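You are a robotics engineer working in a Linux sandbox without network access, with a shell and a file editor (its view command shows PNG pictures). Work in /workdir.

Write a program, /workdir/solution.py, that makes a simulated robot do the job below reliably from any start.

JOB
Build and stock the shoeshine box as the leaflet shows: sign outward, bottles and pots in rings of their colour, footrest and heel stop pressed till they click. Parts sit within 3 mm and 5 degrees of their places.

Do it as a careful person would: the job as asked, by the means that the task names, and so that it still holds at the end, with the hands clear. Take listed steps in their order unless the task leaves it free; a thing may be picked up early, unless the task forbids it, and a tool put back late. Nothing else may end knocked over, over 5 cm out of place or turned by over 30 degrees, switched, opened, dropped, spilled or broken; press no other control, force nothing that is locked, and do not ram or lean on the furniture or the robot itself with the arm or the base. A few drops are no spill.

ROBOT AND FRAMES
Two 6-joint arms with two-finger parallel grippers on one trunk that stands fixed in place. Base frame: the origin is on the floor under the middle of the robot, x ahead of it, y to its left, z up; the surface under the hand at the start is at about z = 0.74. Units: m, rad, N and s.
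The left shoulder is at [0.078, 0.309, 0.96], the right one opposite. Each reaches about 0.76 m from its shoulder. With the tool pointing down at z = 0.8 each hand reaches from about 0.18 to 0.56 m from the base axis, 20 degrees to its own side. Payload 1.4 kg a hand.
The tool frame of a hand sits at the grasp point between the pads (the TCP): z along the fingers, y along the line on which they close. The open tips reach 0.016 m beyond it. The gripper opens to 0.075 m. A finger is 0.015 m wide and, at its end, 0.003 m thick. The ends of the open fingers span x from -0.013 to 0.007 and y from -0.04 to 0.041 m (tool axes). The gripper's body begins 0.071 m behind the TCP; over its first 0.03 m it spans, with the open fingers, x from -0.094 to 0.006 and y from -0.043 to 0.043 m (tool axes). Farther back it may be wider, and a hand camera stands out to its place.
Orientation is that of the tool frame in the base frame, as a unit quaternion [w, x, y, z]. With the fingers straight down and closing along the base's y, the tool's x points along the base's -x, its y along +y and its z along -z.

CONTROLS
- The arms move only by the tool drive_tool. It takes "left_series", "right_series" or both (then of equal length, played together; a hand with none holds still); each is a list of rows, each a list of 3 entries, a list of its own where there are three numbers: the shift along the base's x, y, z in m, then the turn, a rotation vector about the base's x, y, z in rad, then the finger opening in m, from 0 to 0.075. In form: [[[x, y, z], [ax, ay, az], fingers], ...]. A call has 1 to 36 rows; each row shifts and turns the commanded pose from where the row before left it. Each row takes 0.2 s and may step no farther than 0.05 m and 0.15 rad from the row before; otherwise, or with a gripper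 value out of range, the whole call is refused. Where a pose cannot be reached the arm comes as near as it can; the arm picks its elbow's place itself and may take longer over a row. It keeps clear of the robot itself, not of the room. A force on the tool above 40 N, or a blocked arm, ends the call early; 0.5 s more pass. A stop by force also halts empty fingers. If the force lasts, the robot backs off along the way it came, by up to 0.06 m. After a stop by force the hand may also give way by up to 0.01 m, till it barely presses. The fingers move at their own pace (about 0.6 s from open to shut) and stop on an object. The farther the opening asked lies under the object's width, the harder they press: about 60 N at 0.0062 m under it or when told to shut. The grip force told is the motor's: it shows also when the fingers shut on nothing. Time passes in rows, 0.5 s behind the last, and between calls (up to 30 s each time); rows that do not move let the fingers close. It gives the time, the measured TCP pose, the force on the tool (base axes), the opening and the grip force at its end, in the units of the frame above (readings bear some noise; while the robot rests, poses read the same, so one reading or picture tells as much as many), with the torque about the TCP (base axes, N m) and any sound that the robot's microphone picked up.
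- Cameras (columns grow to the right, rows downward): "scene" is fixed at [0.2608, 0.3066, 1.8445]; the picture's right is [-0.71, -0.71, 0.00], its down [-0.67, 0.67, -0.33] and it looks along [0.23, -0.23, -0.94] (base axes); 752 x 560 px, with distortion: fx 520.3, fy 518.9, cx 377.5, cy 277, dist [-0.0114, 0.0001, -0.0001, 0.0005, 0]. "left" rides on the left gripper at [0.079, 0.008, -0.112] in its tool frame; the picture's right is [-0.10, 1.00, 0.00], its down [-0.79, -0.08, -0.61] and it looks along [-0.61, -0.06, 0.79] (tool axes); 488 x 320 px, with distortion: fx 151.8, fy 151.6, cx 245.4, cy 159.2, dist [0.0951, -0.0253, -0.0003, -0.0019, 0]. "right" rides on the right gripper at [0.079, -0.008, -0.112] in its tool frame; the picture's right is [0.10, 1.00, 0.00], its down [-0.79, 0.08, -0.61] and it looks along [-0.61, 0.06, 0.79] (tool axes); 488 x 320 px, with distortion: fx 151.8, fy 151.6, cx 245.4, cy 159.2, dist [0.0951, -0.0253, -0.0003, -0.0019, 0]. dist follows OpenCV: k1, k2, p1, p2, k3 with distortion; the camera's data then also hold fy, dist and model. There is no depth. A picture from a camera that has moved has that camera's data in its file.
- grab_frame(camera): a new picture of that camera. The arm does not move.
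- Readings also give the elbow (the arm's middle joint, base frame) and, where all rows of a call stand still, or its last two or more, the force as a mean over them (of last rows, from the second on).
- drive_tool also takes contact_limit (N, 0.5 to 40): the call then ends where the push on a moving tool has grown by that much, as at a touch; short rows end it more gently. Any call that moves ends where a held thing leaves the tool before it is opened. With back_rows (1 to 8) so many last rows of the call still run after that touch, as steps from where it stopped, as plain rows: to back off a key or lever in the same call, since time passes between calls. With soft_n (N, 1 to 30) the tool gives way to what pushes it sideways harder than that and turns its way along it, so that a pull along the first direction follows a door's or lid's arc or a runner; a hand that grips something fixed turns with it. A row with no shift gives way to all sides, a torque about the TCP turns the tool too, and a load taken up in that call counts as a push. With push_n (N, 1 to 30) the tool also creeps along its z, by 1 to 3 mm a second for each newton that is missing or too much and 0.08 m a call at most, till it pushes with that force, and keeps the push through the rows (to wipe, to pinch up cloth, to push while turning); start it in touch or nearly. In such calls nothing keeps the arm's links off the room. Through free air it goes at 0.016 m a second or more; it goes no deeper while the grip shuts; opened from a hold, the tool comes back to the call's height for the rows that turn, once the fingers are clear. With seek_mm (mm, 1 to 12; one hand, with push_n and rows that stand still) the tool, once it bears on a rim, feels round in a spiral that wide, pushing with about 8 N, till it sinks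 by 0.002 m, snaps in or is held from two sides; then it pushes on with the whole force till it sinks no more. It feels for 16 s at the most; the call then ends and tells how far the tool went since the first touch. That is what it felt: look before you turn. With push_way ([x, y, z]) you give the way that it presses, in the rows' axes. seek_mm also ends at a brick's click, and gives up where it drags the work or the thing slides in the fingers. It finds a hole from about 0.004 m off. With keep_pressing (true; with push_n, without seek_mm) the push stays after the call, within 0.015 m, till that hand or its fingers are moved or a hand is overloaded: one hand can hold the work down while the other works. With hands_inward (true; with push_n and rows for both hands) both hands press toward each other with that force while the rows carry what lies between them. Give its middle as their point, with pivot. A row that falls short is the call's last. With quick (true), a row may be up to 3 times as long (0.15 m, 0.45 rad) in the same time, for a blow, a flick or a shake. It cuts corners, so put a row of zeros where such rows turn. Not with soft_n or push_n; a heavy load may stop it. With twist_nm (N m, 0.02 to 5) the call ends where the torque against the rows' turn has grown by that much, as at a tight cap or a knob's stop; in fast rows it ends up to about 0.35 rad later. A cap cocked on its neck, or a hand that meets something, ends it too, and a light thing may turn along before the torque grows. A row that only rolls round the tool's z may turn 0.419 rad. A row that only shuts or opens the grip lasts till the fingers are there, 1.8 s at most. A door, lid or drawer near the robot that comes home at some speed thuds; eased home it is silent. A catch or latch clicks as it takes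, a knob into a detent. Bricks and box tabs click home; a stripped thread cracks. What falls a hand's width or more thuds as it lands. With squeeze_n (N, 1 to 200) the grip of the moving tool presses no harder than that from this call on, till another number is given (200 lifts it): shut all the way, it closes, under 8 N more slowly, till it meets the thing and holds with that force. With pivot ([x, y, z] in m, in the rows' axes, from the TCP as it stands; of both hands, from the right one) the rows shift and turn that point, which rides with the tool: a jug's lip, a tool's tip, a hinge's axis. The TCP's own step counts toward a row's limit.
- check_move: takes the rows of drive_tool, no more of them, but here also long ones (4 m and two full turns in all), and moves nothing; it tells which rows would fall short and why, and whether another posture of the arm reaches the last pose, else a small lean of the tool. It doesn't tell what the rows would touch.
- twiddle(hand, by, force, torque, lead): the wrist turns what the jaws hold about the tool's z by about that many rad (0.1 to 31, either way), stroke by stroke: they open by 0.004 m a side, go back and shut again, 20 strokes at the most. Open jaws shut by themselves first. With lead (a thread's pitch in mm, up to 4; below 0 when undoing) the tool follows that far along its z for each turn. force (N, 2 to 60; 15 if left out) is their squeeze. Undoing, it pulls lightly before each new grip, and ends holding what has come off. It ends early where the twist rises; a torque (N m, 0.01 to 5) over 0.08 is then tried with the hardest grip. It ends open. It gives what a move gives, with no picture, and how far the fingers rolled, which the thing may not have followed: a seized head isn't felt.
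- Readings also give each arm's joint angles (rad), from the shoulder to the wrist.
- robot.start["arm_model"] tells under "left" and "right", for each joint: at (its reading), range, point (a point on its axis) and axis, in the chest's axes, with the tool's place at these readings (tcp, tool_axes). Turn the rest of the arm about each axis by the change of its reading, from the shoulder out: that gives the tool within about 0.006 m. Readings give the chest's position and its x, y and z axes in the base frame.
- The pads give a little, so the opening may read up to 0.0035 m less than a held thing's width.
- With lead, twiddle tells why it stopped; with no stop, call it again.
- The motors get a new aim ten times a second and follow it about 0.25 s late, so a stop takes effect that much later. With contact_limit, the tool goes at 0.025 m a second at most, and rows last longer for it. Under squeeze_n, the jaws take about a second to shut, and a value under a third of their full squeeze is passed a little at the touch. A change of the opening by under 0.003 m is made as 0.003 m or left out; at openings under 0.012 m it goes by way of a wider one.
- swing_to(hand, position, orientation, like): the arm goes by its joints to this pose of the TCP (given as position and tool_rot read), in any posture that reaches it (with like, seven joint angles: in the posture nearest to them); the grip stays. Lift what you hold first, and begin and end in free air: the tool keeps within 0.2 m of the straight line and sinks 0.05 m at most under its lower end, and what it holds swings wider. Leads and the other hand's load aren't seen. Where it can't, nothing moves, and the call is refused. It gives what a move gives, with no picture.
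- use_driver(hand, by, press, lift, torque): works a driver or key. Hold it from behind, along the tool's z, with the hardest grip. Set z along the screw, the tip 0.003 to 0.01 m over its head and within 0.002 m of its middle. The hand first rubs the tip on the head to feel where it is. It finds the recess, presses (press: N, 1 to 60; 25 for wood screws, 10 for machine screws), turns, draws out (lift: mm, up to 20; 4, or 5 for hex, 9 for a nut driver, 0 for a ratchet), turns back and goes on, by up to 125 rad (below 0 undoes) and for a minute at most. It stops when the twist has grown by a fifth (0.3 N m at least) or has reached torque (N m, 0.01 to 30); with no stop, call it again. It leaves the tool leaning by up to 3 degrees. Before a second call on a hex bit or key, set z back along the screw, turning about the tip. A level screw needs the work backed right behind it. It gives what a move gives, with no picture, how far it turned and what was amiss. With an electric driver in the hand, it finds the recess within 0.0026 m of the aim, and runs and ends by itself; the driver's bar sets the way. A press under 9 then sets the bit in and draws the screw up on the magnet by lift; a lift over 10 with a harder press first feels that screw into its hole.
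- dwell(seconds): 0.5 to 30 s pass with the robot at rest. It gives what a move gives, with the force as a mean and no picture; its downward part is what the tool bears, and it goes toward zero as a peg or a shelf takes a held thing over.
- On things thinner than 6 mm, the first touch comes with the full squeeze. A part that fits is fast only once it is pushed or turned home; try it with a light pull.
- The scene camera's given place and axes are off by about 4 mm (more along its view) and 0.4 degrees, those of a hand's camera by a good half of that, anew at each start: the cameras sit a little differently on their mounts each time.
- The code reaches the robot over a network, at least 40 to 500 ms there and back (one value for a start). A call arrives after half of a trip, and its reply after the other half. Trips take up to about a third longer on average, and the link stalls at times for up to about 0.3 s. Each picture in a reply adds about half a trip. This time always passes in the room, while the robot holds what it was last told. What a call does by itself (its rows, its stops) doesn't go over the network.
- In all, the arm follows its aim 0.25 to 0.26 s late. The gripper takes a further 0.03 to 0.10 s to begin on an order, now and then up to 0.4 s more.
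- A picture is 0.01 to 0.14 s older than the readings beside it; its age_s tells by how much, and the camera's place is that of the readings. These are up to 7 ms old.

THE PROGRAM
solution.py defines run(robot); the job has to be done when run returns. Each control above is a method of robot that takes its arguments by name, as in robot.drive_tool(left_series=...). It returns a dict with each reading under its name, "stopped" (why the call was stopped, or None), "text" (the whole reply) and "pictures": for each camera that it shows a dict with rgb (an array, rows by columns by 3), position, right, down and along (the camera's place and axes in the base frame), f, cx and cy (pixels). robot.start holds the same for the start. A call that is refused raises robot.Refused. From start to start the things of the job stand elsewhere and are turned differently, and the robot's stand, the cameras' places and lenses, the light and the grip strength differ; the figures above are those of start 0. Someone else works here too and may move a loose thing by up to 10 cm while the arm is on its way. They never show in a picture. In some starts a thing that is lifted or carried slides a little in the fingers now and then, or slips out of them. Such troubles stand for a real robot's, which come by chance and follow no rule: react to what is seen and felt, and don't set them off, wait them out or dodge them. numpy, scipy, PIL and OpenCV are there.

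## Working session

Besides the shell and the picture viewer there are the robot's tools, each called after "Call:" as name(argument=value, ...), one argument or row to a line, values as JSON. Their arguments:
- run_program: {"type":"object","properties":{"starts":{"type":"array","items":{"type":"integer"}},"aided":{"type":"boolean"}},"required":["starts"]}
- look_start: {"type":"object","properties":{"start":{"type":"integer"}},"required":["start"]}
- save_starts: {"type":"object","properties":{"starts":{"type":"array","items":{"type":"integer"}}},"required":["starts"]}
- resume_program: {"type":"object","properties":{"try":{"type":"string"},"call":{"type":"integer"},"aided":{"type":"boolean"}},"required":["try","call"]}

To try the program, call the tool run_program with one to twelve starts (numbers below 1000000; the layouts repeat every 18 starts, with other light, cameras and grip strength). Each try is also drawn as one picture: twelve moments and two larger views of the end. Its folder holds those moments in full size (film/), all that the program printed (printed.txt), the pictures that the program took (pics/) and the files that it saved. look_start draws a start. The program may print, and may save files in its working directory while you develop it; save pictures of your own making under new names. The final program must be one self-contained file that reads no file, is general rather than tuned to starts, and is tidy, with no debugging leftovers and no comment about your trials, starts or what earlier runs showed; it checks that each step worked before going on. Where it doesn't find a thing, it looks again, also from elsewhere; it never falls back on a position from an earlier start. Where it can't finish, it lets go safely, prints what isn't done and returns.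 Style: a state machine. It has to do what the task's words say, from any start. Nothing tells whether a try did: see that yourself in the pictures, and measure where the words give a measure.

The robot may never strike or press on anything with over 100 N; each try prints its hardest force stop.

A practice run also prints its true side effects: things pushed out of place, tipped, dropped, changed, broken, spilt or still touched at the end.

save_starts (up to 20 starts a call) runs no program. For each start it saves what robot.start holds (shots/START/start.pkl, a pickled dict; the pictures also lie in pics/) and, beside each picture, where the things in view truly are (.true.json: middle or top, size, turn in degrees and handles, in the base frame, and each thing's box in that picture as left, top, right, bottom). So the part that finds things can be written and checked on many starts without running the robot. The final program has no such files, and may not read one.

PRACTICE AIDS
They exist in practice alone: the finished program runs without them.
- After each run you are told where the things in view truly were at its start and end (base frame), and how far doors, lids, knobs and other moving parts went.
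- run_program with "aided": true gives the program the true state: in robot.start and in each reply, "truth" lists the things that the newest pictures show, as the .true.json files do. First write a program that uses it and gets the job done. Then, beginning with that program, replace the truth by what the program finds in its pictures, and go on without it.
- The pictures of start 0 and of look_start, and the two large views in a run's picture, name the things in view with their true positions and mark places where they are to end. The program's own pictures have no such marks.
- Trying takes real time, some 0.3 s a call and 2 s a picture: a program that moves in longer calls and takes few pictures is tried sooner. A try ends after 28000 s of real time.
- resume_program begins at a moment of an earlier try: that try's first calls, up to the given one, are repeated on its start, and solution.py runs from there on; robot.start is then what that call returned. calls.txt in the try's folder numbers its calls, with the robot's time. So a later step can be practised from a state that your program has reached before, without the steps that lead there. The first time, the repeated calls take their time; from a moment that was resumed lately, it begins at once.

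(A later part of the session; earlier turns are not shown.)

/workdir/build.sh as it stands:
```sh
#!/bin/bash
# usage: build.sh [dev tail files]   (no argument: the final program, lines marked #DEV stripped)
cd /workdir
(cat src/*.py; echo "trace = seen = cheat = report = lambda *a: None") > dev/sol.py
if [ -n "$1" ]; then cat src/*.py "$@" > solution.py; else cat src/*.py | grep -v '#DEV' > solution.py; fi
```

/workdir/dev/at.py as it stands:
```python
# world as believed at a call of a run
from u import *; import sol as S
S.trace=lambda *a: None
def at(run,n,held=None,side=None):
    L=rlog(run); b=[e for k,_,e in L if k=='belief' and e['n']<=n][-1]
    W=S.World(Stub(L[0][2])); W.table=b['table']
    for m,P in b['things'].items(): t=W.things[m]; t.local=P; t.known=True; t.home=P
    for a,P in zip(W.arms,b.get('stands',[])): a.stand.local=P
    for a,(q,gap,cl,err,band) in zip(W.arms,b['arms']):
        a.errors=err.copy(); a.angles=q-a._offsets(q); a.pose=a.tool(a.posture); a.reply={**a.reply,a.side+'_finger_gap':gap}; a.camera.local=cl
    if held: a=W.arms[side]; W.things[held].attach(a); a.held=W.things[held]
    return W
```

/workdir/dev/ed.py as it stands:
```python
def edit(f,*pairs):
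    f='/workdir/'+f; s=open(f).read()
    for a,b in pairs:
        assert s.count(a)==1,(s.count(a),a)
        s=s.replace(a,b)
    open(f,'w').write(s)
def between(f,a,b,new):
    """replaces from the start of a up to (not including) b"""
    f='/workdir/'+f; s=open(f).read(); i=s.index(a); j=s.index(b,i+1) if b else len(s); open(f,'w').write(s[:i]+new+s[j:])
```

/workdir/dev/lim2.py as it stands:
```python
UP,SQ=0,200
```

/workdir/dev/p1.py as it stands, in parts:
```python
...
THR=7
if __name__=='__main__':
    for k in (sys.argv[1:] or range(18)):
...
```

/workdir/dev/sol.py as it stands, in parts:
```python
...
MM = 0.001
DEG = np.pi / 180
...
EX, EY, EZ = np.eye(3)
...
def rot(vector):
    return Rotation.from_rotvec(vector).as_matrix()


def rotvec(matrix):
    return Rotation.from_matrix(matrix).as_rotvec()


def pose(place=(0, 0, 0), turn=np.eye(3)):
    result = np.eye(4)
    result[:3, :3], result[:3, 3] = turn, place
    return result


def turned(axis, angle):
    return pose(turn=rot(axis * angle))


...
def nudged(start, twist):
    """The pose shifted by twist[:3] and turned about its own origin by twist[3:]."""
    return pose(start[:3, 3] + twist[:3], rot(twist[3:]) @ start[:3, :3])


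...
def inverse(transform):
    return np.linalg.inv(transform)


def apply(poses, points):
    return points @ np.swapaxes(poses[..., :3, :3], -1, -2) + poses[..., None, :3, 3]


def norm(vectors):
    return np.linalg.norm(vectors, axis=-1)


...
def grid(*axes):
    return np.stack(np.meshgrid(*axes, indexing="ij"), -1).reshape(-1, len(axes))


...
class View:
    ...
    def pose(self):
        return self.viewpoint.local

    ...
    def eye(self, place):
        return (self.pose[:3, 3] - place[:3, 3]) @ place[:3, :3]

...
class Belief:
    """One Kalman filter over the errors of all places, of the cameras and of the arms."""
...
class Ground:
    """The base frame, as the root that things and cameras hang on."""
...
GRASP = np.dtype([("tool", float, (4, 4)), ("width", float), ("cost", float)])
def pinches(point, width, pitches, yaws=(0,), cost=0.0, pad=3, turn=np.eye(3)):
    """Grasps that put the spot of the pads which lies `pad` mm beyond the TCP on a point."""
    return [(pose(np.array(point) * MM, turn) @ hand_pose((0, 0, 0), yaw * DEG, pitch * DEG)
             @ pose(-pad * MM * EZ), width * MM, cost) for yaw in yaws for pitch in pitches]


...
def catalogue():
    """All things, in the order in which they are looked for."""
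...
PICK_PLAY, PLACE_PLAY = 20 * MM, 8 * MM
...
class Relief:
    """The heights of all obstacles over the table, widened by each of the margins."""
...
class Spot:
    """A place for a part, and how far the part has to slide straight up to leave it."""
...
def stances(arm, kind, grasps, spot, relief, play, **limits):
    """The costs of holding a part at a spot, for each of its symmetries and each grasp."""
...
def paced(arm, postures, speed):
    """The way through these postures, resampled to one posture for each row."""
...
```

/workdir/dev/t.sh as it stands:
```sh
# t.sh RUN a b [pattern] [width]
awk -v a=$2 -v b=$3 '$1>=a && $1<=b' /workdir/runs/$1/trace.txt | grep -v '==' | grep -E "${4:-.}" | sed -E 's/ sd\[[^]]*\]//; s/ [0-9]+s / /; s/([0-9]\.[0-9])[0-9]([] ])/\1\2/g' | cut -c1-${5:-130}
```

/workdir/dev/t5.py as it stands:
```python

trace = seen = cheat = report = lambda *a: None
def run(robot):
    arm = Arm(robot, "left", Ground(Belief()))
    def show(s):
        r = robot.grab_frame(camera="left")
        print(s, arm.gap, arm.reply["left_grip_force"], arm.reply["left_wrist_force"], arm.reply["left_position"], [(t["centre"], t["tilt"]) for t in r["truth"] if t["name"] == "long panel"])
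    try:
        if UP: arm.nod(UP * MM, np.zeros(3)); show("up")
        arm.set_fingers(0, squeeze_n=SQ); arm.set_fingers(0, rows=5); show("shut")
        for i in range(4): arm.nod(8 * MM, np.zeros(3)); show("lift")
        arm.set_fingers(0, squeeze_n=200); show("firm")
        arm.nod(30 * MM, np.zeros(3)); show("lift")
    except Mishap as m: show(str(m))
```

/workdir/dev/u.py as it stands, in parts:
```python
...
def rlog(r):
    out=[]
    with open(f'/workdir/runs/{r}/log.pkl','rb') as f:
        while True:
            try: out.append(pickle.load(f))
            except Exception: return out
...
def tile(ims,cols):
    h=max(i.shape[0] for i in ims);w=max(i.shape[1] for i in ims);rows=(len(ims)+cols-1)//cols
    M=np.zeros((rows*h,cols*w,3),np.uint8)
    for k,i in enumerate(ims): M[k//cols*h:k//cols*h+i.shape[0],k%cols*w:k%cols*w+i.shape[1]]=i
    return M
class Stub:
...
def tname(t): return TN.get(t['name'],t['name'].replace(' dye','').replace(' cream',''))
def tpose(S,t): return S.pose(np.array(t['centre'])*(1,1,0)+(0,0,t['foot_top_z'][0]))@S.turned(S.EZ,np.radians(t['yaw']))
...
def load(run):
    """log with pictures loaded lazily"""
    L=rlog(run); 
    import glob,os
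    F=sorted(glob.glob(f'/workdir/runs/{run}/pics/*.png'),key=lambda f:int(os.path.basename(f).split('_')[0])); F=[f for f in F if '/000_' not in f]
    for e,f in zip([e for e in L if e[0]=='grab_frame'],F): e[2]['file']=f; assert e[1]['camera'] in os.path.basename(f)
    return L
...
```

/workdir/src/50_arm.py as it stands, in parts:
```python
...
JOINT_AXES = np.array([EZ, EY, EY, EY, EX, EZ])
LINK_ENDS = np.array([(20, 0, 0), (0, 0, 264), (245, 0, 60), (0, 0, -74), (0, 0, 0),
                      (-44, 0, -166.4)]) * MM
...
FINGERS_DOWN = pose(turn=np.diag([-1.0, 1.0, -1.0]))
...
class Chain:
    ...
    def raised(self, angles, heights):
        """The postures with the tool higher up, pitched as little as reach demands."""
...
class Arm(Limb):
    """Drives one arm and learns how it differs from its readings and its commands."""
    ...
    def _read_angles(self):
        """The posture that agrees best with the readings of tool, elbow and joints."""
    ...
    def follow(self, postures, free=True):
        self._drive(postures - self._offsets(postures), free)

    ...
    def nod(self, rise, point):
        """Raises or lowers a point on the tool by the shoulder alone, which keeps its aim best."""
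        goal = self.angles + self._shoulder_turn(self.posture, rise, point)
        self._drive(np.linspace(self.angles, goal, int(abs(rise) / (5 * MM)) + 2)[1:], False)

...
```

Call:
resume_program(
  try="021_start5",
  call=88,
  aided=true,
)

```text
start 5: the program ran to its end; ended at 223 s after 15 calls; force stops 0; side effects: sb back is still touched; picture: runs/022_start5/film.png
truly, at the start (base frame, m): box frame middle [0.486, 0.185, 0.811], turned -84.0 degrees; sign panel middle [0.555, 0.485, 0.765], turned -90.0 degrees; long panel middle [0.635, 0.485, 0.765], turned -90.0 degrees; end panel middle [0.595, 0.56, 0.765], turned -90.0 degrees; end panel middle [0.595, 0.41, 0.765], turned -90.0 degrees; brown dye bottle middle [0.488, -0.174, 0.787], turned -83.0 degrees; black dye bottle middle [0.629, 0.023, 0.787], turned 47.0 degrees; white dye bottle middle [0.577, 0.007, 0.787], turned 90.0 degrees; round dauber middle [0.379, -0.026, 0.788], turned 107.0 degrees; round dauber middle [0.505, 0.006, 0.788], turned -64.0 degrees; black cream pot middle [0.652, -0.249, 0.777], turned 15.0 degrees; red cream pot middle [0.425, -0.172, 0.777], turned 134.0 degrees; brown cream pot middle [0.419, -0.244, 0.777], turned 156.0 degrees; well deck middle [0.405, 0.485, 0.76], turned -90.0 degrees; buffing brush middle [0.524, -0.109, 0.755], turned -8.0 degrees; pillar middle [0.316, -0.006, 0.775], turned -107.0 degrees
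truly, at the end (base frame, m): box frame middle [0.486, 0.185, 0.811], turned -84.0 degrees; sign panel middle [0.416, 0.179, 0.773], turned -84.0 degrees; long panel middle [0.632, 0.485, 0.768], turned -90.0 degrees; end panel middle [0.595, 0.56, 0.765], turned -90.0 degrees; end panel middle [0.595, 0.41, 0.765], turned -90.0 degrees; brown dye bottle middle [0.488, -0.174, 0.787], turned -83.0 degrees; black dye bottle middle [0.629, 0.023, 0.787], turned 47.0 degrees; white dye bottle middle [0.577, 0.007, 0.787], turned 90.0 degrees; round dauber middle [0.379, -0.026, 0.788], turned 107.0 degrees; round dauber middle [0.505, 0.006, 0.788], turned -64.0 degrees; black cream pot middle [0.652, -0.249, 0.777], turned 15.0 degrees; red cream pot middle [0.425, -0.172, 0.777], turned 134.0 degrees; brown cream pot middle [0.419, -0.244, 0.777], turned 156.0 degrees; well deck middle [0.405, 0.485, 0.76], turned -90.0 degrees; buffing brush middle [0.524, -0.109, 0.755], turned -8.0 degrees; pillar middle [0.316, -0.006, 0.775], turned -107.0 degrees
shut 0.0061 54.0 [10.7, -0.3, 1.4] [0.6341, 0.4386, 0.7782] [([0.633, 0.485, 0.765], 9)]
lift 0.0061 53.6 [4.5, -1.2, -1.3] [0.6333, 0.4381, 0.7769] [([0.633, 0.485, 0.766], 10)]
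lift 0.0058 53.8 [10.4, -0.5, -0.8] [0.6337, 0.4378, 0.779] [([0.632, 0.485, 0.766], 10)]
lift 0.0058 53.9 [10.7, 1.0, -1.5] [0.6333, 0.4376, 0.7795] [([0.632, 0.485, 0.767], 11)]
lift 0.0058 53.8 [5.1, 0.5, -2.1] [0.6332, 0.4378, 0.7798] [([0.632, 0.485, 0.767], 12)]
firm 0.0054 54.0 [7.0, -1.4, 0.5] [0.6325, 0.4385, 0.7796] [([0.632, 0.485, 0.767], 12)]
lift 0.0054 53.8 [8.4, 0.2, -6.0] [0.6327, 0.4381, 0.7814] [([0.632, 0.485, 0.768], 13)]
```

```bash
cd /workdir && echo "UP,SQ=0,3" > dev/lim2.py; ./build.sh dev/t5.py dev/lim2.py
```

```text
(no output)
```

Call:
resume_program(
  try="021_start5",
  call=88,
  aided=true,
)

```text
start 5: the program ran to its end; ended at 223 s after 15 calls; force stops 0; side effects: sb back is still touched; picture: runs/023_start5/film.png
truly, at the start (base frame, m): box frame middle [0.486, 0.185, 0.811], turned -84.0 degrees; sign panel middle [0.555, 0.485, 0.765], turned -90.0 degrees; long panel middle [0.635, 0.485, 0.765], turned -90.0 degrees; end panel middle [0.595, 0.56, 0.765], turned -90.0 degrees; end panel middle [0.595, 0.41, 0.765], turned -90.0 degrees; brown dye bottle middle [0.488, -0.174, 0.787], turned -83.0 degrees; black dye bottle middle [0.629, 0.023, 0.787], turned 47.0 degrees; white dye bottle middle [0.577, 0.007, 0.787], turned 90.0 degrees; round dauber middle [0.379, -0.026, 0.788], turned 107.0 degrees; round dauber middle [0.505, 0.006, 0.788], turned -64.0 degrees; black cream pot middle [0.652, -0.249, 0.777], turned 15.0 degrees; red cream pot middle [0.425, -0.172, 0.777], turned 134.0 degrees; brown cream pot middle [0.419, -0.244, 0.777], turned 156.0 degrees; well deck middle [0.405, 0.485, 0.76], turned -90.0 degrees; buffing brush middle [0.524, -0.109, 0.755], turned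 -8.0 degrees; pillar middle [0.316, -0.006, 0.775], turned -107.0 degrees
truly, at the end (base frame, m): box frame middle [0.486, 0.185, 0.811], turned -84.0 degrees; sign panel middle [0.416, 0.179, 0.773], turned -84.0 degrees; long panel middle [0.641, 0.487, 0.805], turned -91.0 degrees; end panel middle [0.595, 0.56, 0.765], turned -90.0 degrees; end panel middle [0.595, 0.41, 0.765], turned -90.0 degrees; brown dye bottle middle [0.488, -0.174, 0.787], turned -83.0 degrees; black dye bottle middle [0.629, 0.023, 0.787], turned 47.0 degrees; white dye bottle middle [0.577, 0.007, 0.787], turned 90.0 degrees; round dauber middle [0.379, -0.026, 0.788], turned 107.0 degrees; round dauber middle [0.505, 0.006, 0.788], turned -64.0 degrees; black cream pot middle [0.652, -0.249, 0.777], turned 15.0 degrees; red cream pot middle [0.425, -0.172, 0.777], turned 134.0 degrees; brown cream pot middle [0.419, -0.244, 0.777], turned 156.0 degrees; well deck middle [0.405, 0.485, 0.76], turned -90.0 degrees; buffing brush middle [0.524, -0.109, 0.755], turned -8.0 degrees; pillar middle [0.316, -0.006, 0.775], turned -107.0 degrees
shut 0.0058 9.0 [9.6, -0.3, 0.8] [0.633, 0.4385, 0.7772] [([0.632, 0.485, 0.765], 12)]
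lift 0.0064 6.2 [9.8, 0.5, -0.1] [0.6332, 0.4389, 0.7782] [([0.632, 0.485, 0.766], 12)]
lift 0.0061 5.8 [9.3, 0.6, -0.2] [0.6329, 0.4387, 0.7786] [([0.632, 0.485, 0.766], 12)]
lift 0.0061 5.1 [6.4, 0.5, -1.8] [0.6327, 0.4383, 0.7797] [([0.632, 0.485, 0.767], 13)]
lift 0.0061 5.4 [4.3, -0.3, -2.2] [0.6323, 0.438, 0.7808] [([0.632, 0.485, 0.767], 13)]
firm 0.0051 54.2 [6.3, -0.3, 0.7] [0.6312, 0.438, 0.7803] [([0.631, 0.485, 0.767], 14)]
lift 0.0051 54.1 [1.6, -0.3, -0.2] [0.64, 0.4384, 0.8187] [([0.641, 0.487, 0.805], 18)]
```

```bash
cd /workdir && python3 - <<'E'
import sys; sys.path.insert(0,'dev')
from ed import *
edit('dev/t5.py',('''        for i in range(4): arm.nod(8 * MM, np.zeros(3)); show("lift")
''','''        arm.follow(paced(arm, arm.raised(np.tile(arm.posture, (8, 1)), np.linspace(0, 0.03, 8)), 0.04), False); show("lift")
'''),('''        arm.nod(30 * MM, np.zeros(3)); show("lift")
''',''))
E
echo "UP,SQ=0,5" > dev/lim2.py; ./build.sh dev/t5.py dev/lim2.py
```

```text
(no output)
```

Call:
resume_program(
  try="021_start5",
  call=88,
  aided=true,
)

```text
start 5: the program ran to its end; ended at 215 s after 7 calls; force stops 0; side effects: sb back is still touched; picture: runs/024_start5/film.png
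truly, at the start (base frame, m): box frame middle [0.486, 0.185, 0.811], turned -84.0 degrees; sign panel middle [0.555, 0.485, 0.765], turned -90.0 degrees; long panel middle [0.635, 0.485, 0.765], turned -90.0 degrees; end panel middle [0.595, 0.56, 0.765], turned -90.0 degrees; end panel middle [0.595, 0.41, 0.765], turned -90.0 degrees; brown dye bottle middle [0.488, -0.174, 0.787], turned -83.0 degrees; black dye bottle middle [0.629, 0.023, 0.787], turned 47.0 degrees; white dye bottle middle [0.577, 0.007, 0.787], turned 90.0 degrees; round dauber middle [0.379, -0.026, 0.788], turned 107.0 degrees; round dauber middle [0.505, 0.006, 0.788], turned -64.0 degrees; black cream pot middle [0.652, -0.249, 0.777], turned 15.0 degrees; red cream pot middle [0.425, -0.172, 0.777], turned 134.0 degrees; brown cream pot middle [0.419, -0.244, 0.777], turned 156.0 degrees; well deck middle [0.405, 0.485, 0.76], turned -90.0 degrees; buffing brush middle [0.524, -0.109, 0.755], turned -8.0 degrees; pillar middle [0.316, -0.006, 0.775], turned -107.0 degrees
truly, at the end (base frame, m): box frame middle [0.486, 0.185, 0.811], turned -84.0 degrees; sign panel middle [0.416, 0.179, 0.773], turned -84.0 degrees; long panel middle [0.629, 0.489, 0.783], turned -92.0 degrees; end panel middle [0.595, 0.56, 0.765], turned -90.0 degrees; end panel middle [0.595, 0.41, 0.765], turned -90.0 degrees; brown dye bottle middle [0.488, -0.174, 0.787], turned -83.0 degrees; black dye bottle middle [0.629, 0.023, 0.787], turned 47.0 degrees; white dye bottle middle [0.577, 0.007, 0.787], turned 90.0 degrees; round dauber middle [0.379, -0.026, 0.788], turned 107.0 degrees; round dauber middle [0.505, 0.006, 0.788], turned -64.0 degrees; black cream pot middle [0.652, -0.249, 0.777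], turned 15.0 degrees; red cream pot middle [0.425, -0.172, 0.777], turned 134.0 degrees; brown cream pot middle [0.419, -0.244, 0.777], turned 156.0 degrees; well deck middle [0.405, 0.485, 0.76], turned -90.0 degrees; buffing brush middle [0.524, -0.109, 0.755], turned -8.0 degrees; pillar middle [0.316, -0.006, 0.775], turned -107.0 degrees
shut 0.0077 3.5 [8.8, -0.2, 0.3] [0.6347, 0.4384, 0.7769] [([0.633, 0.485, 0.765], 9)]
lift 0.0064 8.5 [2.4, 1.1, -1.1] [0.6302, 0.4406, 0.8053] [([0.629, 0.489, 0.783], 15)]
firm 0.0054 54.0 [7.6, 0.3, -1.0] [0.6289, 0.4419, 0.8054] [([0.629, 0.489, 0.783], 16)]
```

```bash
cd /workdir/dev && export OMP_NUM_THREADS=1 OPENBLAS_NUM_THREADS=1 && cat > /tmp/a.py <<'E'
import sys; sys.path.insert(0,'/workdir/dev')
from at import *; from sol import *
print([ (j['range']) for j in rlog('021_start5')[0][2]['arm_model']['left']['joints']] if 'joints' in rlog('021_start5')[0][2]['arm_model']['left'] else rlog('021_start5')[0][2]['arm_model']['left'].keys())
for run,n in(('021_start5',82),('020_start5',60)):
  W=at(run,n); arm=W.arms[0]; th=W.things['long panel']; R=Relief(W,th); print(arm.stand.local[:3,3]*1e3,th.pose[:3,3]*1e3,arm.errors[0]/DEG)
  X=grid(np.arange(-105,106,15),np.arange(-55,76,5),(0,180),(32,36))
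  G=np.array([pinches((x,0,h),6,[p],[y])[0] for x,p,y,h in X],GRASP)
  for lean in(5,7,8,9,10,11):
    o=[]
    for s in(1,-1):
      c=stances(arm,th.kind,G,Spot(th.pose@turned(EX,s*lean*DEG)),R,PICK_PLAY,least_leeway=0.0)[0]
      o+=[(round(float(c[i]),1),int(X[i,0]*(1 if X[i,2] else -1)),int(X[i,1]),int(X[i,3])) for i in np.argsort(c)[:4] if np.isfinite(c[i])]
    print(lean,o)
E
python3 /tmp/a.py; python3 - <<'E'
import json,glob
for s in range(18):
    f=glob.glob(f'/workdir/shots/{s}/pics/*scene.true.json')
    T=json.load(open(f[0])); T=T if isinstance(T,list) else T.get('things',T)
    print(s,[t['centre'][:2] for t in T if t['name']=='long panel'],end='; ')
E
```

```text
dict_keys(['at', 'range', 'point', 'axis', 'slides', 'tcp', 'tool_axes'])
[ 43.7  300.04 960.15] [635.02 480.09 743.7 ] [ 0.42  0.25 -0.72 -2.9  -2.41 -1.27]
5 []
7 []
8 []
9 []
10 []
11 [(8.8, -30, 60, 36), (11.9, -45, 60, 36), (12.5, -15, 60, 36), (20.1, -45, 60, 32)]
[ 60. 300. 960.] [634.67 481.18 743.82] [ 0.46  0.42 -0.8  -2.89 -2.46 -1.22]
5 []
7 [(6.0, -30, 60, 36), (6.6, -15, 60, 36), (7.2, -45, 60, 36), (7.6, -45, 60, 32)]
8 [(4.7, 0, 60, 36), (4.7, 0, 55, 36), (5.2, 15, 55, 36), (5.3, -45, 60, 36)]
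9 [(3.4, 15, 50, 36), (3.5, 30, 45, 36), (3.5, 15, 55, 36), (3.6, 15, 45, 36)]
10 [(2.4, 105, 25, 36), (2.4, 90, 30, 36), (2.5, 105, 30, 36), (2.5, 75, 35, 36)]
11 [(1.7, -105, -5, 36), (1.7, 105, 25, 36), (1.7, 105, 25, 32), (1.8, 105, 20, 36)]
0 [[0.585, 0.385]]; 1 [[0.535, 0.385]]; 2 [[0.585, 0.485]]; 3 [[0.585, 0.385]]; 4 [[0.585, 0.385]]; 5 [[0.635, 0.485]]; 6 [[0.585, 0.435]]; 7 [[0.585, 0.485]]; 8 [[0.535, 0.335]]; 9 [[0.535, 0.385]]; 10 [[0.535, 0.335]]; 11 [[0.585, 0.335]]; 12 [[0.585, 0.335]]; 13 [[0.585, 0.335]]; 14 [[0.535, 0.335]]; 15 [[0.585, 0.335]]; 16 [[0.535, 0.285]]; 17 [[0.535, 0.435]]; 
```

```bash
cd /workdir/dev && export OMP_NUM_THREADS=1 OPENBLAS_NUM_THREADS=1 && ./t.sh 021_start2 68 86 . 140; ./t.sh 021_start4 61 135 'hop|view|grasp|gap|mis|enter|seated|found' 140;  python3 ov.py 021_start4 1 - 65 67 72 74 77 100
```

```text
68 check [-0.6 0.0 -0.8] [0.3 1.0 -0.1] fit 0.8 err[0.3 -0.7 0.8] tilt 0
68 hop left True 4.8 long panel [43.5 -0.0 34.6] 30.00
72    view left deck moved 0.83/0.73/0.59, rack moved 0.45/0.47/0.55, long panel moved 0.90/0.77/0.86, end panel 2 moved 0.57/0.61/0.81
74    view left rack moved 0.56/0.48/0.57, end panel 2 0.28/0.00/0.79
74 grasp off [22.4 7.1 -22.2] [-1.6 -5.0 1.1]
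74 mishap the long panel is not between the fingers
75 hop left True 11.4 long panel [43.5 -0.0 34.6] 30.00
78    view left deck moved 0.78/0.79/0.50, long panel moved 0.92/0.83/0.96, end panel 2 0.36/0.80/0.70
79    view left deck moved 0.60/0.84/0.56, rack 0.33/0.49/0.57, long panel 0.14/0.42/0.78, end panel 1 moved 0.60/0.86/0.57, end panel 2 0.0
80 hop left True 6.1 long panel [63.5 -0.0 34.6] 30.00
83    view left deck moved 0.81/0.62/0.59, rack moved 0.49/0.56/0.60, long panel moved 0.93/0.87/1.00
85    view left rack moved 0.57/0.60/0.35, end panel 2 0.33/0.48/0.93
85 grasp off [2.9 1.8 5.7] [-0.0 -0.9 0.0]
61 hop left True 3.2 long panel [43.9 -0.0 34.3] 40.00
67    view left end panel 2 0.70/0.33/0.79
67 grasp off [-6.7 0.4 -12.8] [0.1 1.8 -0.1]
67 mishap the long panel is not between the fingers
68 hop left True 3.4 long panel [43.9 -0.0 34.3] 40.00
73    view left end panel 2 0.63/0.31/0.85
73 grasp off [-1.5 0.5 -1.9] [0.1 0.5 0.0]
75    view left end panel 2 0.62/0.32/0.84
75 grasp off [-2.5 0.4 -4.7] [0.1 0.4 0.0]
77    view left end panel 2 0.68/0.34/0.86
77 grasp off [2.0 -0.7 7.0] [0.0 -0.8 -0.0]
79 gap 5.0 6.00
80    view left end panel 2 0.55/0.33/0.87
83    view left sign panel 0.25/0.40/0.76
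88    view left sign panel 0.36/0.37/0.74
91    view left sign panel 0.27/0.35/0.76
94    view left sign panel 0.35/0.37/0.76
97    view left sign panel 0.36/0.44/0.76
97 entered 1.9 -7.0 fit 0.5 err[0.4 -1.4 -0.4] tilt 3
100    view left sign panel 0.42/0.43/0.75
100 entered 11.0 1.5 fit 0.5 err[1.1 -1.4 -0.2] tilt 3
103    view left frame moved 0.71/0.68/0.56, sign panel 0.38/0.46/0.76
103 entered 3.6 6.6 fit 0.5 err[0.8 -0.7 -1.0] tilt 1
106    view left sign panel 0.37/0.44/0.76, block 0.38/0.63/0.54
109    view left sign panel 0.37/0.45/0.76, block 0.41/0.62/0.59
111    view right long panel moved 0.91/0.76/0.73
112    view left sign panel 0.34/0.44/0.73
112 seated 42.0 fit 0.5 err[1.5 0.3 -1.5] tilt 11
115    view left sign panel 0.30/0.46/0.79
117    view right long panel moved 0.96/0.80/0.78
118    view left sign panel 0.38/0.48/0.78
120    view right long panel moved 0.95/0.79/0.77
121    view left sign panel 0.38/0.47/0.75
121 seated 41.9 fit 0.7 err[2.0 -1.1 -1.6] tilt 12
123    view left sign panel 0.41/0.48/0.75
125    view right long panel moved 0.84/0.81/0.76
126    view left frame 0.44/0.72/0.64, footrest moved 0.52/0.58/0.73
128    view right long panel moved 0.63/0.77/0.77
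129    view left frame moved 0.53/0.71/0.64, sign panel 0.36/0.32/0.78, white bottle moved 0.68/0.82/0.30, heel stop moved 0.57/0.76/0.92
132    view left frame 0.10/0.52/0.53, sign panel 0.06/0.13/0.76, long panel moved 0.80/0.76/0.50, footrest 0.15/0.51/0.69
132 seated 2.0 fit 0.80
133 mishap stopped in row 18 (left hand): the arm was blocked; the commanded pose is now the measured oneTraceback (most recent call last):
  File "/workdir/dev/ov.py", line 6, in <module>
    v,b,rep=bview(S,L,n); box=None
            ~~~~~^^^^^^^
  File "/workdir/dev/u.py", line 92, in bview
    kw,rep=[(e[1],e[2]) for e in L if e[0]=='grab_frame' and e[2]['n']==n][0]
           ~~~~~~~~~~~~~~~~~~~~~~~~~~~~~~~~~~~~~~~~~~~~~~~~~~~~~~~~~~~~~~~^^^
IndexError: list index out of range
```

View /workdir/v/ov.png

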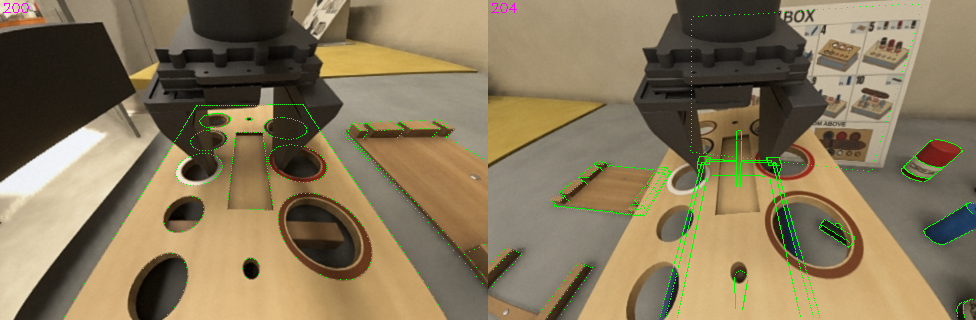

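```bash
cd /workdir/dev && export OMP_NUM_THREADS=1 OPENBLAS_NUM_THREADS=1 && python3 ov.py 021_start4 1 - 94 97 103 111 112 132; python3 jm.py 021_start4 "long panel" 63 78 | grep -v ends; python3 jm.py 021_start4 "long panel" 92 132 | cut -c1-150; python3 jm.py 021_start2 "long panel" 70 74 | grep -v ends; python3 - <<'E'
from u import *
for run,ns in(('021_start4',(67,94)),('021_start2',(68,72,74,78,85))):
  for k,_,e in rlog(run):
    if k=='belief' and e['n'] in ns: print(e['n'],e['arms'][0][0],np.degrees(e['arms'][0][3][0]),e['stands'][0][:3,3]*1e3)
E
```

```text
(640, 1464, 3)
63 6 peak [ 51 100  27 -79  72 261] ptp [ 8 38 16 17 19 14] got [ 44  82 -16 -43  50 243]
66 11 peak [  -3   74  160 -189    3    0] ptp [  8  38  99 135  19  15] got [  -2   29  129 -165    0    1]
69 10 peak [  8 -62 -86 131   2 -17] ptp [  9  84 155 182   0  18] got [   0  -16 -104  152    1   -2]
72 11 peak [   0   68  130 -175    2    2] ptp [  0  39 104 138  19  15] got [   0   29  120 -159    0    1]
74 6 peak [  0  41 -23  26   1   0] ptp [ 0 39 16 19  0  0] got [  0   5 -23  16   0   0]
76 7 peak [  0  36  34 -30   1   0] ptp [ 0 39 17 18  0  0] got [ 3 20  5 -4  0  0]
78 7 peak [  0 -64  29 -27   0   0] ptp [ 0 39 17 19  0  0] got [ -1 -22  29 -14  -1   0]
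92 6 peak [  0  39   0   0 -30 -20] ptp [ 0 39  0  0 21 14] got [ 0  8  1 -1  0 -8]
   94 ends [-110.6   72.3    4.6] [115.2  72.6  13. ] lean -0.8 frame [ 0.  0. -0.]
95 35 peak [  0  54  -1   1  -6 -13] ptp [  0  39   2   1   0 102] got [ -1  22 -15   9  -5   2]
   97 ends [-109.8   70.5   -2. ] [116.   71.3   7. ] lean 0.1 frame [ 0.   0.1 -0. ]
98 35 peak [  0  41   0   1  -6 -13] ptp [  0  88   2   1   0 101] got [  0  17   1 -11  -2   5]
   100 ends [-109.7   69.4  -11. ] [116.1  71.2  -1.6] lean 0.7 frame [-0.   0.1 -0. ]
101 35 peak [-14 -61  32 -21  58   9] ptp [ 24  38  18  36  41 178] got [ -6 -25  32 -19  32 -11]
   103 ends [-112.7   69.5   -6.6] [113.3  73.5  -3.6] lean -0.7 frame [ 0.3  1.7 -1.2]
104 14 peak [ -12   76 -111   92   26  -33] ptp [ 8 40 85 69 21 17] got [ -2  29 -85  64   4 -13]
   106 ends [-112.7   71.     1. ] [113.3  72.6   3. ] lean -0.6 frame [ 0.6  1.5 -1.2]
107 8 peak [  0  56 -39  30  -6 -23] ptp [ 0 38 15 13  0 14] got [  1  19 -21  19  -3 -11]
   109 ends [-112.5   70.4   -2.6] [113.5  70.   -0.8] lean -0.2 frame [ 0.6  1.6 -1.2]
110 10 peak [ -10   58  104 -129   23   20] ptp [ 8 39 66 89 21 14] got [   0    7   97 -106  -23    4]
   112 ends [-103.8   69.3  -42.4] [118.2  69.1   0. ] lean 0.1 frame [ 0.5  1.6 -1.2]
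113 21 peak [ -62   53 -141  111  207   65] ptp [ 50  39 118  91 180  46] got [ -47    8 -131  104  143   48]
   115 ends [-106.1   71.   -13.8] [119.6  71.4  -1.6] lean -0.3 frame [ 0.6  1.5 -1.2]
116 10 peak [-15  51 -22   1  69   1] ptp [ 8 39 15  1 42  0] got [ -2  17   0 -10   7   0]
   118 ends [-103.8   69.7  -28.9] [120.4  71.4  -0.4] lean 0.3 frame [ 0.6  1.5 -1.2]
119 8 peak [-40  60 -22 -28 145  32] ptp [21 40 22 14 86 14] got [-24  18 -16  -6  76  21]
   123 ends [-101.5   69.5  -42.6] [120.4  72.    0. ] lean 0.4 frame [ 0.8  1.4 -1.2]
124 33 peak [ -61  162 -334  221  207   46] ptp [ 51 131 312 199 183  30] got [ -44   92 -204  126  146   38]
   126 ends [-105.1   70.2  -33.4] [118.9  74.2  -3.8] lean -0.0 frame [ 0.8  1.3 -1.2]
127 16 peak [ -44   89 -146  117  146   25] ptp [ 33  51 116  91 117  14] got [-23 -22  37 -40  71  18]
   129 ends [-105.5   75.6  -29.9] [120.   77.6 -14.1] lean -2.1 frame [ 0.7  1.3 -1.2]
130 35 peak [ -20  117 -171  111   34  -16] ptp [ 12  87 159 131 110  14] got [  -5  153 -191  183   24   -3]
   132 ends [-111.9   41.8  -69.1] [112.2  46.7 -40.2] lean 5.4 frame [ 0.7  1.3 -1.2]
70 4 peak [  8  -1  23 -34  16  23] ptp [ 8 39 20 20 19 12] got [  0  -1  31 -20   0   9]
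73 12 peak [  5 187  14 -39  -5  -2] ptp [  8 135  25 116  18  14] got [-12  63 -77  48  36 -10]
67 [-0.06  1.22 -0.83 -0.37  0.69  1.64] [-0.34  0.79 -0.49  2.99  0.68 -1.49] [ 63.83 299.29 958.3 ]
94 [-0.2   1.15 -0.86 -0.38 -0.73 -1.42] [-0.32  1.13 -1.1   3.43  0.81 -1.42] [ 62.53 299.19 958.11]
68 [-0.49  0.61  0.12 -0.65  0.16 -1.13] [ 0.6  -0.44 -0.28 -3.97 -1.5   0.23] [ 45.21 299.75 959.8 ]
72 [ 0.18  1.31 -1.14 -0.3   0.5   1.37] [ 0.47  0.16 -0.55 -4.19 -1.37  0.39] [ 43.39 299.85 960.01]
74 [ 0.16  1.37 -1.22 -0.25  0.54  1.36] [ 0.47  0.22 -0.58 -4.2  -1.32  0.43] [ 43.26 299.86 959.95]
78 [ 0.18  1.31 -1.18 -0.33  0.5   1.37] [ 0.48  0.33 -0.67 -4.09 -1.28  0.43] [ 42.44 300.12 960.2 ]
85 [ 0.15  1.33 -1.02 -0.45  0.51  1.41] [ 0.51  0.28 -0.71 -4.17 -1.31  0.32] [ 42.04 300.03 960.21]
```

View /workdir/v/ov.png

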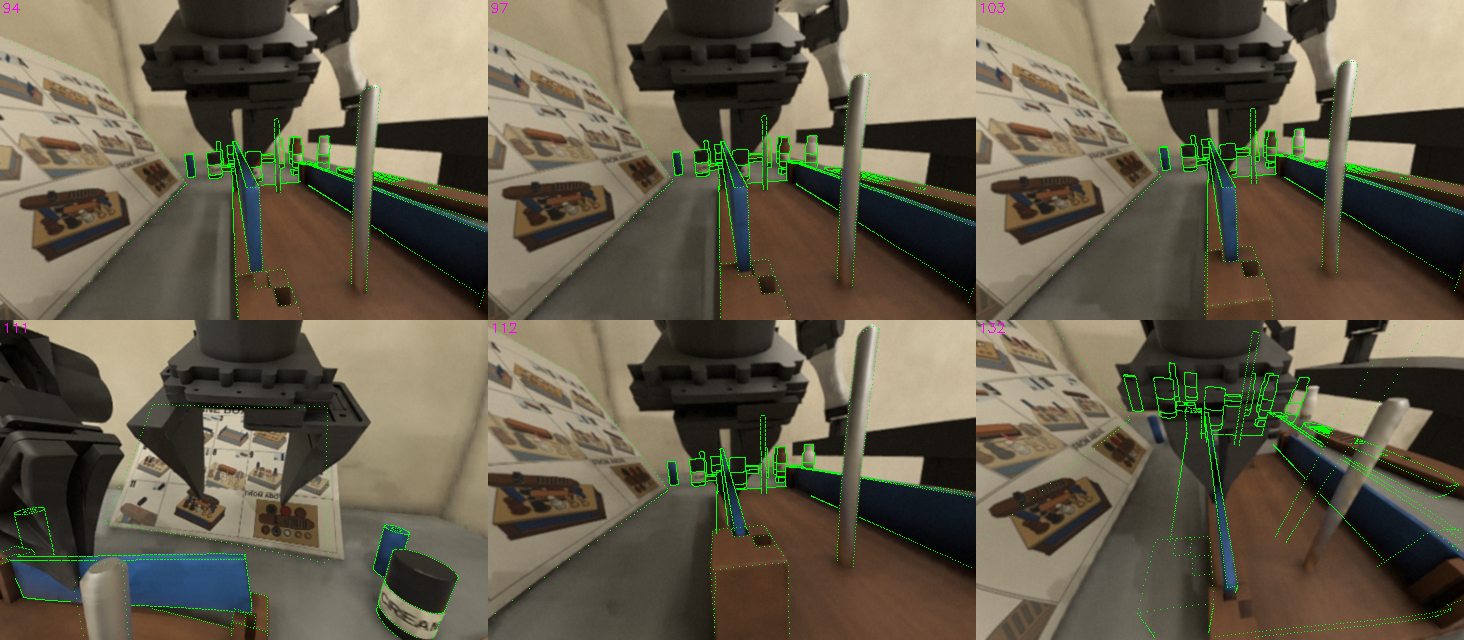

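```bash
cd /workdir/dev && export OMP_NUM_THREADS=1 OPENBLAS_NUM_THREADS=1 && python3 ov.py 021_start2 1 - 72 74 78; python3 - <<'E'
from u import *; import sol as S, glob
C=S.catalogue()
for k,_,e in rlog('021_start2'):
    if k=='grab_frame': T=e['truth']
    if k=='belief' and e['n'] in (22,30,68,72,74,78,80,83,85): print(e['n'],[(t['name'][:6],np.round((S.apply(e['things'][tname(t)],C[tname(t)].shape.middle)[0]-t['centre'])*1e3).tolist()) for t in T if t['name'] in('long panel','well deck','box frame')])
for r in sorted(glob.glob('/workdir/runs/021_*')):
    B=[e for k,_,e in rlog(r.split('/')[-1]) if k=='belief']
    print(r[-7:],[[np.rint(P[:3,3]*1e3-(60,0,960)).astype(int).tolist() for P in e['stands']] for e in (B[12],B[-1])],np.degrees([P[0,2] for P in B[-1]['stands']]),np.degrees(B[-1]['arms'][0][3][:2,1:4]).round(1).tolist())
E
```

```text
(320, 1464, 3)Traceback (most recent call last):
  File "<stdin>", line 5, in <module>
KeyError: 'frame'
```

View /workdir/v/ov.png

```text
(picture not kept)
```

```bash
cd /workdir/dev && export OMP_NUM_THREADS=1 OPENBLAS_NUM_THREADS=1 && python3 - <<'E'
from u import *; import sol as S, glob
C=S.catalogue()
for k,_,e in rlog('021_start2'):
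    if k=='grab_frame': T=e['truth']
    if k=='belief' and e['n'] in (24,28,30,68,72,74,78,80,83,85): print(e['n'],[(t['name'][:6],np.round((S.apply(e['things'][tname(t)],C[tname(t)].shape.middle)[0]-t['centre'])*1e3).tolist()) for t in T if t['name'] in('long panel','well deck','box frame','sign panel')],np.round(e['things']['rack'][:3,3]*1e3))
for r in sorted(glob.glob('/workdir/runs/021_*')):
    B=[e for k,_,e in rlog(r.split('/')[-1]) if k=='belief']
    print(r[-7:],[[np.rint(P[:3,3]*1e3-(60,0,960)).astype(int).tolist() for P in e['stands']] for e in (B[12],B[-1])],np.degrees([P[0,2] for P in B[-1]['stands']]),np.degrees(B[-1]['arms'][0][3][:2,1:4]).round(1).tolist())
E
./t.sh 021_start2 0 34 'view|grasp|survey' 170
```

```text
24 [('box fr', [3.0, -2.0, -0.0]), ('sign p', [4.0, -2.0, -0.0]), ('long p', [3.0, -2.0, 0.0]), ('well d', [3.0, -1.0, 0.0])] [548. 483. 740.]
68 [('box fr', [3.0, -2.0, -0.0]), ('sign p', [3.0, -3.0, 1.0]), ('long p', [4.0, -1.0, -0.0]), ('well d', [4.0, -1.0, 0.0])] [549. 484. 739.]
72 [('box fr', [3.0, -2.0, -0.0]), ('sign p', [3.0, -3.0, -0.0]), ('long p', [14.0, 1.0, -0.0]), ('well d', [14.0, 1.0, 0.0])] [550. 484. 739.]
74 [('box fr', [3.0, -2.0, -0.0]), ('sign p', [3.0, -3.0, -0.0]), ('long p', [14.0, 2.0, -0.0]), ('well d', [13.0, 1.0, 0.0])] [550. 484. 739.]
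78 [('box fr', [3.0, -2.0, -0.0]), ('sign p', [3.0, -3.0, -0.0]), ('long p', [4.0, -1.0, -0.0]), ('well d', [5.0, -1.0, 0.0])] [550. 484. 739.]
80 [('box fr', [3.0, -2.0, -0.0]), ('sign p', [3.0, -3.0, -0.0]), ('long p', [4.0, -1.0, -0.0]), ('well d', [5.0, -1.0, 0.0])] [550. 484. 739.]
83 [('box fr', [3.0, -2.0, -0.0]), ('sign p', [3.0, -3.0, -0.0]), ('long p', [7.0, 4.0, -0.0]), ('well d', [5.0, 2.0, 0.0])] [550. 484. 739.]
85 [('box fr', [3.0, -2.0, -0.0]), ('sign p', [3.0, -3.0, -0.0]), ('long p', [7.0, 4.0, -0.0]), ('well d', [6.0, 2.0, 0.0])] [550. 484. 739.]
_start0 [[[-1, 300, 0], [-6, -301, -1]], [[-1, 299, -2], [-6, -300, -1]]] [-1.22 -0.95] [[0.7, -0.3, 0.6], [-0.7, -0.5, -6.2]]
_start1 [[[-5, 300, 0], [0, -300, 0]], [[-5, 299, -1], [4, -299, -3]]] [-0.48 -1.17] [[-0.0, -0.3, -0.6], [-0.8, -0.2, -7.4]]
start13 [[[6, 300, 0], [-1, -300, 0]], [[8, 299, -3], [-1, -300, -2]]] [-1.23 -0.92] [[0.5, 0.3, 2.0], [-0.9, -0.5, -5.4]]
start15 [[[-6, 300, 0], [7, -301, 0]], [[-6, 299, 1], [8, -300, -3]]] [-0.99 -0.78] [[0.6, -0.1, -1.0], [-1.0, -0.5, -6.0]]
_start2 [[[-15, 300, -1], [8, -301, 1]], [[-17, 300, 1], [10, -301, -2]]] [-0.25 -1.8 ] [[-0.0, -0.4, -4.1], [-1.1, 0.1, -3.8]]
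_start3 [[[2, 300, 1], [3, -301, 0]], [[2, 300, -3], [2, -301, -3]]] [-0.96 -0.98] [[0.3, 0.0, 2.0], [-0.7, -0.1, -6.5]]
_start4 [[[4, 300, 1], [0, -300, 0]], [[3, 300, -3], [0, -300, -2]]] [-0.62 -0.63] [[0.6, -1.2, 3.7], [-1.2, -0.8, -5.1]]
_start5 [[[-14, 301, 0], [13, -301, 1]], [[-16, 301, 0], [19, -299, -1]]] [-0.4  -0.56] [[0.2, -0.7, -2.8], [-1.0, -0.5, -7.1]]
_start6 [[[-6, 300, 0], [4, -301, 1]], [[-6, 298, 0], [6, -300, 0]]] [-0.76 -1.25] [[0.5, -0.4, -1.9], [-0.5, -0.8, -5.9]]
_start8 [[[-8, 300, 1], [-1, -300, 0]], [[-8, 300, 1], [1, -299, 0]]] [-0.68 -0.87] [[-0.2, 0.5, -2.9], [-1.1, 0.1, -7.5]]
22 survey [] 0.98
29 grasp off [1.0 2.3 1.2] [0.4 -0.2 0.0]
31 grasp off [-0.6 0.6 0.0] [-0.2 0.0 -0.0]
```

```bash
cd /workdir/dev && export OMP_NUM_THREADS=1 OPENBLAS_NUM_THREADS=1 && cat > cal0.py <<'E'
from u import *; import sol as S, glob
out={}; C=S.catalogue()
for run in [r.split('/')[-1] for a in sys.argv[1:] for r in sorted(glob.glob(f'/workdir/runs/{a}_*'))]:
    L=rlog(run); g=S.Ground(S.Belief()); A={h:S.Arm(Stub(L[0][2]),h,g) for h in('left','right')}; rep=L[0][2]; st=''; held={}
    for h in A: out[run,h]=dict(cam=A[h].camera.local,q0=A[h].angles,d=[])
    for n,kw,e in L[1:]:
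        if n in('drive_tool','dwell','swing_to'): rep=e
        if n=='trace': st=e['a'][1]
        if n=='grab_frame': T=e['truth']
        if n=='op' and e['name']=='take': held[e['args'][0][1]]=e['args'][1][1]
        if n=='op' and e['name'] in('leave','lose'): held.pop(e['args'][0][1])
        if n=='belief' and e['side'] and st not in('ENTER','LOWER','PRESS','DRAG') and not (st=='GRASP' and held):
            a=A[e['side']]; a.reply=rep; q=a._read_angles(); D=out[run,e['side']]['d']
            for t in T:
                m=tname(t); f=e['fits'].get(m)
                if m in('frame','deck','footrest') and f and f[1]>.7 and f[3]>.35 and m not in held.values():
                    P=tpose(S,t); P[2,3]={'frame':.74,'deck':.756 if P[2,3]<.77 else .794,'footrest':.74}[m]; M=S.inverse(e['cam'])@e['things'][m]
                    if m=='footrest': continue
                    if S.norm(M[:3,3])<.42 and not any(x[3]==m and S.norm(x[0]-q)<.12 for x in D[-6:]): D.append((q,M,P,m,e['n'],C[held[e['side']]].weight if e['side'] in held else 0))
pickle.dump(out,open('cal.pkl','wb')); print([len(v['d']) for v in out.values()])
E
python3 cal0.py 021; cat > cal1.py <<'E'
from u import *; from sol import *; from scipy.optimize import least_squares
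D=pickle.load(open('cal.pkl','rb'))
def fk(q,foot,dl):
    R=np.tile(foot[:3,:3],(len(q),1,1)); p=np.tile(foot[:3,3],(len(q),1)); F=[]
    for j in range(6):
        R=R@rot(q[:,j,None]*JOINT_AXES[j]); F.append((R,p)); p=p+R@(LINK_ENDS[j]+dl[j])
    T=np.tile(np.eye(4),(len(q),1,1)); T[:,:3,:3]=R@FINGERS_DOWN[:3,:3]; T[:,:3,3]=p; return T,F
base=dict(zero=[2*DEG]*6,sag=np.array([0,1,1.5,5,5,0])*DEG,gear=[.2*DEG]*6,cam=[2.5*MM]*3+[.25*DEG]*3,stand=np.r_[8*MM,2.5*MM,2.5*MM,.2*DEG,1*DEG,0],dl=np.zeros(18),sin=np.zeros(6),cos=np.zeros(6),sin2=np.zeros(6),cos2=np.zeros(6),load=np.zeros(6),play=np.zeros(6))
def fit(key,**kw):
    sd={k:np.array(v,float) for k,v in {**base,**kw}.items()}; d=D[key]['d']; q,M,P=(np.array([x[i] for x in d]) for i in range(3)); w=np.array([x[5] for x in d])[:,None]
    foot=pose((.06,.3 if key[1]=='left' else -.3,.96)); T,F=fk(q,foot,np.zeros((6,3))); mid=apply(T,np.array([(-.04,0,-.11)]))[:,0]
    lev=np.stack([np.cross(R@JOINT_AXES[j],mid-p)[:,2] for j,(R,p) in enumerate(F)],1); s=np.concatenate(list(sd.values())); on=s>0
    def un(x):
        v=np.zeros(len(s)); v[on]=x*s[on]; return dict(zip(sd,np.split(v,np.cumsum([len(a) for a in sd.values()])[:-1])))
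    def err(x):
        v=un(x); qq=q+v['zero']+v['sag']*lev+v['gear']*q+v['sin']*np.sin(q)+v['cos']*np.cos(q)+v['sin2']*np.sin(2*q)+v['cos2']*np.cos(2*q)+v['load']*lev*w+v['play']*np.tanh(lev/.01)
        E=fk(qq,nudged(foot,v['stand']),v['dl'].reshape(6,3))[0]@nudged(D[key]['cam'],v['cam'])@M
        return np.c_[(E-P)[:,:3,3]/MM,rotvec(E[:,:3,:3]@np.swapaxes(P[:,:3,:3],1,2))/DEG/(.3,.3,.5)]
    r=least_squares(lambda x:np.r_[err(x).ravel(),x],np.zeros(on.sum()),max_nfev=6); return r.cost*2+np.linalg.slogdet(r.jac.T@r.jac)[1],un(r.x),err(r.x)
K=[k for k in D if len(D[k]['d'])>25 and '4' not in k[0]]
if __name__=='__main__':
  for nm,kw in dict(base={},stand=dict(stand=np.r_[[15*MM]*3,[1*DEG]*2,0]),links=dict(dl=[5*MM]*18),linksonly=dict(dl=[5*MM]*18,stand=np.r_[0,0,0,.2*DEG,DEG,0]),cam=dict(cam=[6*MM]*3+[1*DEG]*3),gear=dict(gear=[1*DEG]*6),sin=dict(sin=[.5*DEG]*6,cos=[.5*DEG]*6),sin2=dict(sin2=[.3*DEG]*6,cos2=[.3*DEG]*6),load=dict(load=[.5*DEG]*6),play=dict(play=np.array([0,0,0,1,1,1])*.2*DEG),sag=dict(sag=[5*DEG]*6)).items():
    o=[fit(k,**kw) for k in K]; print(nm,round(sum(x[0] for x in o)),[round(x[0]) for x in o],'rms %.2f'%np.sqrt(np.mean(np.concatenate([x[2] for x in o])**2)))
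E
python3 cal1.py
```

```text
[28, 14, 20, 27, 20, 28, 33, 25, 40, 9, 25, 22, 30, 26, 6, 1, 29, 25, 18, 3]
base 124003 [124, 147, 123270, 130, 200, 133] rms 10.51
stand 123932 [133, 156, 123159, 140, 203, 143] rms 10.50
links 122920 [146, 169, 122082, 159, 206, 158] rms 10.46
linksonly 124698 [145, 168, 123552, 171, 462, 199] rms 10.53
cam 123857 [133, 154, 123083, 139, 207, 140] rms 10.50
gear 123123 [137, 160, 122324, 144, 209, 147] rms 10.48
sin 122380 [135, 157, 121600, 145, 199, 143] rms 10.44
sin2 121945 [140, 161, 121144, 151, 202, 147] rms 10.42
load 124012 [125, 148, 123271, 131, 202, 135] rms 10.51
play 123933 [124, 148, 123195, 133, 200, 134] rms 10.51
sag 124005 [127, 150, 123253, 134, 204, 137] rms 10.51
```

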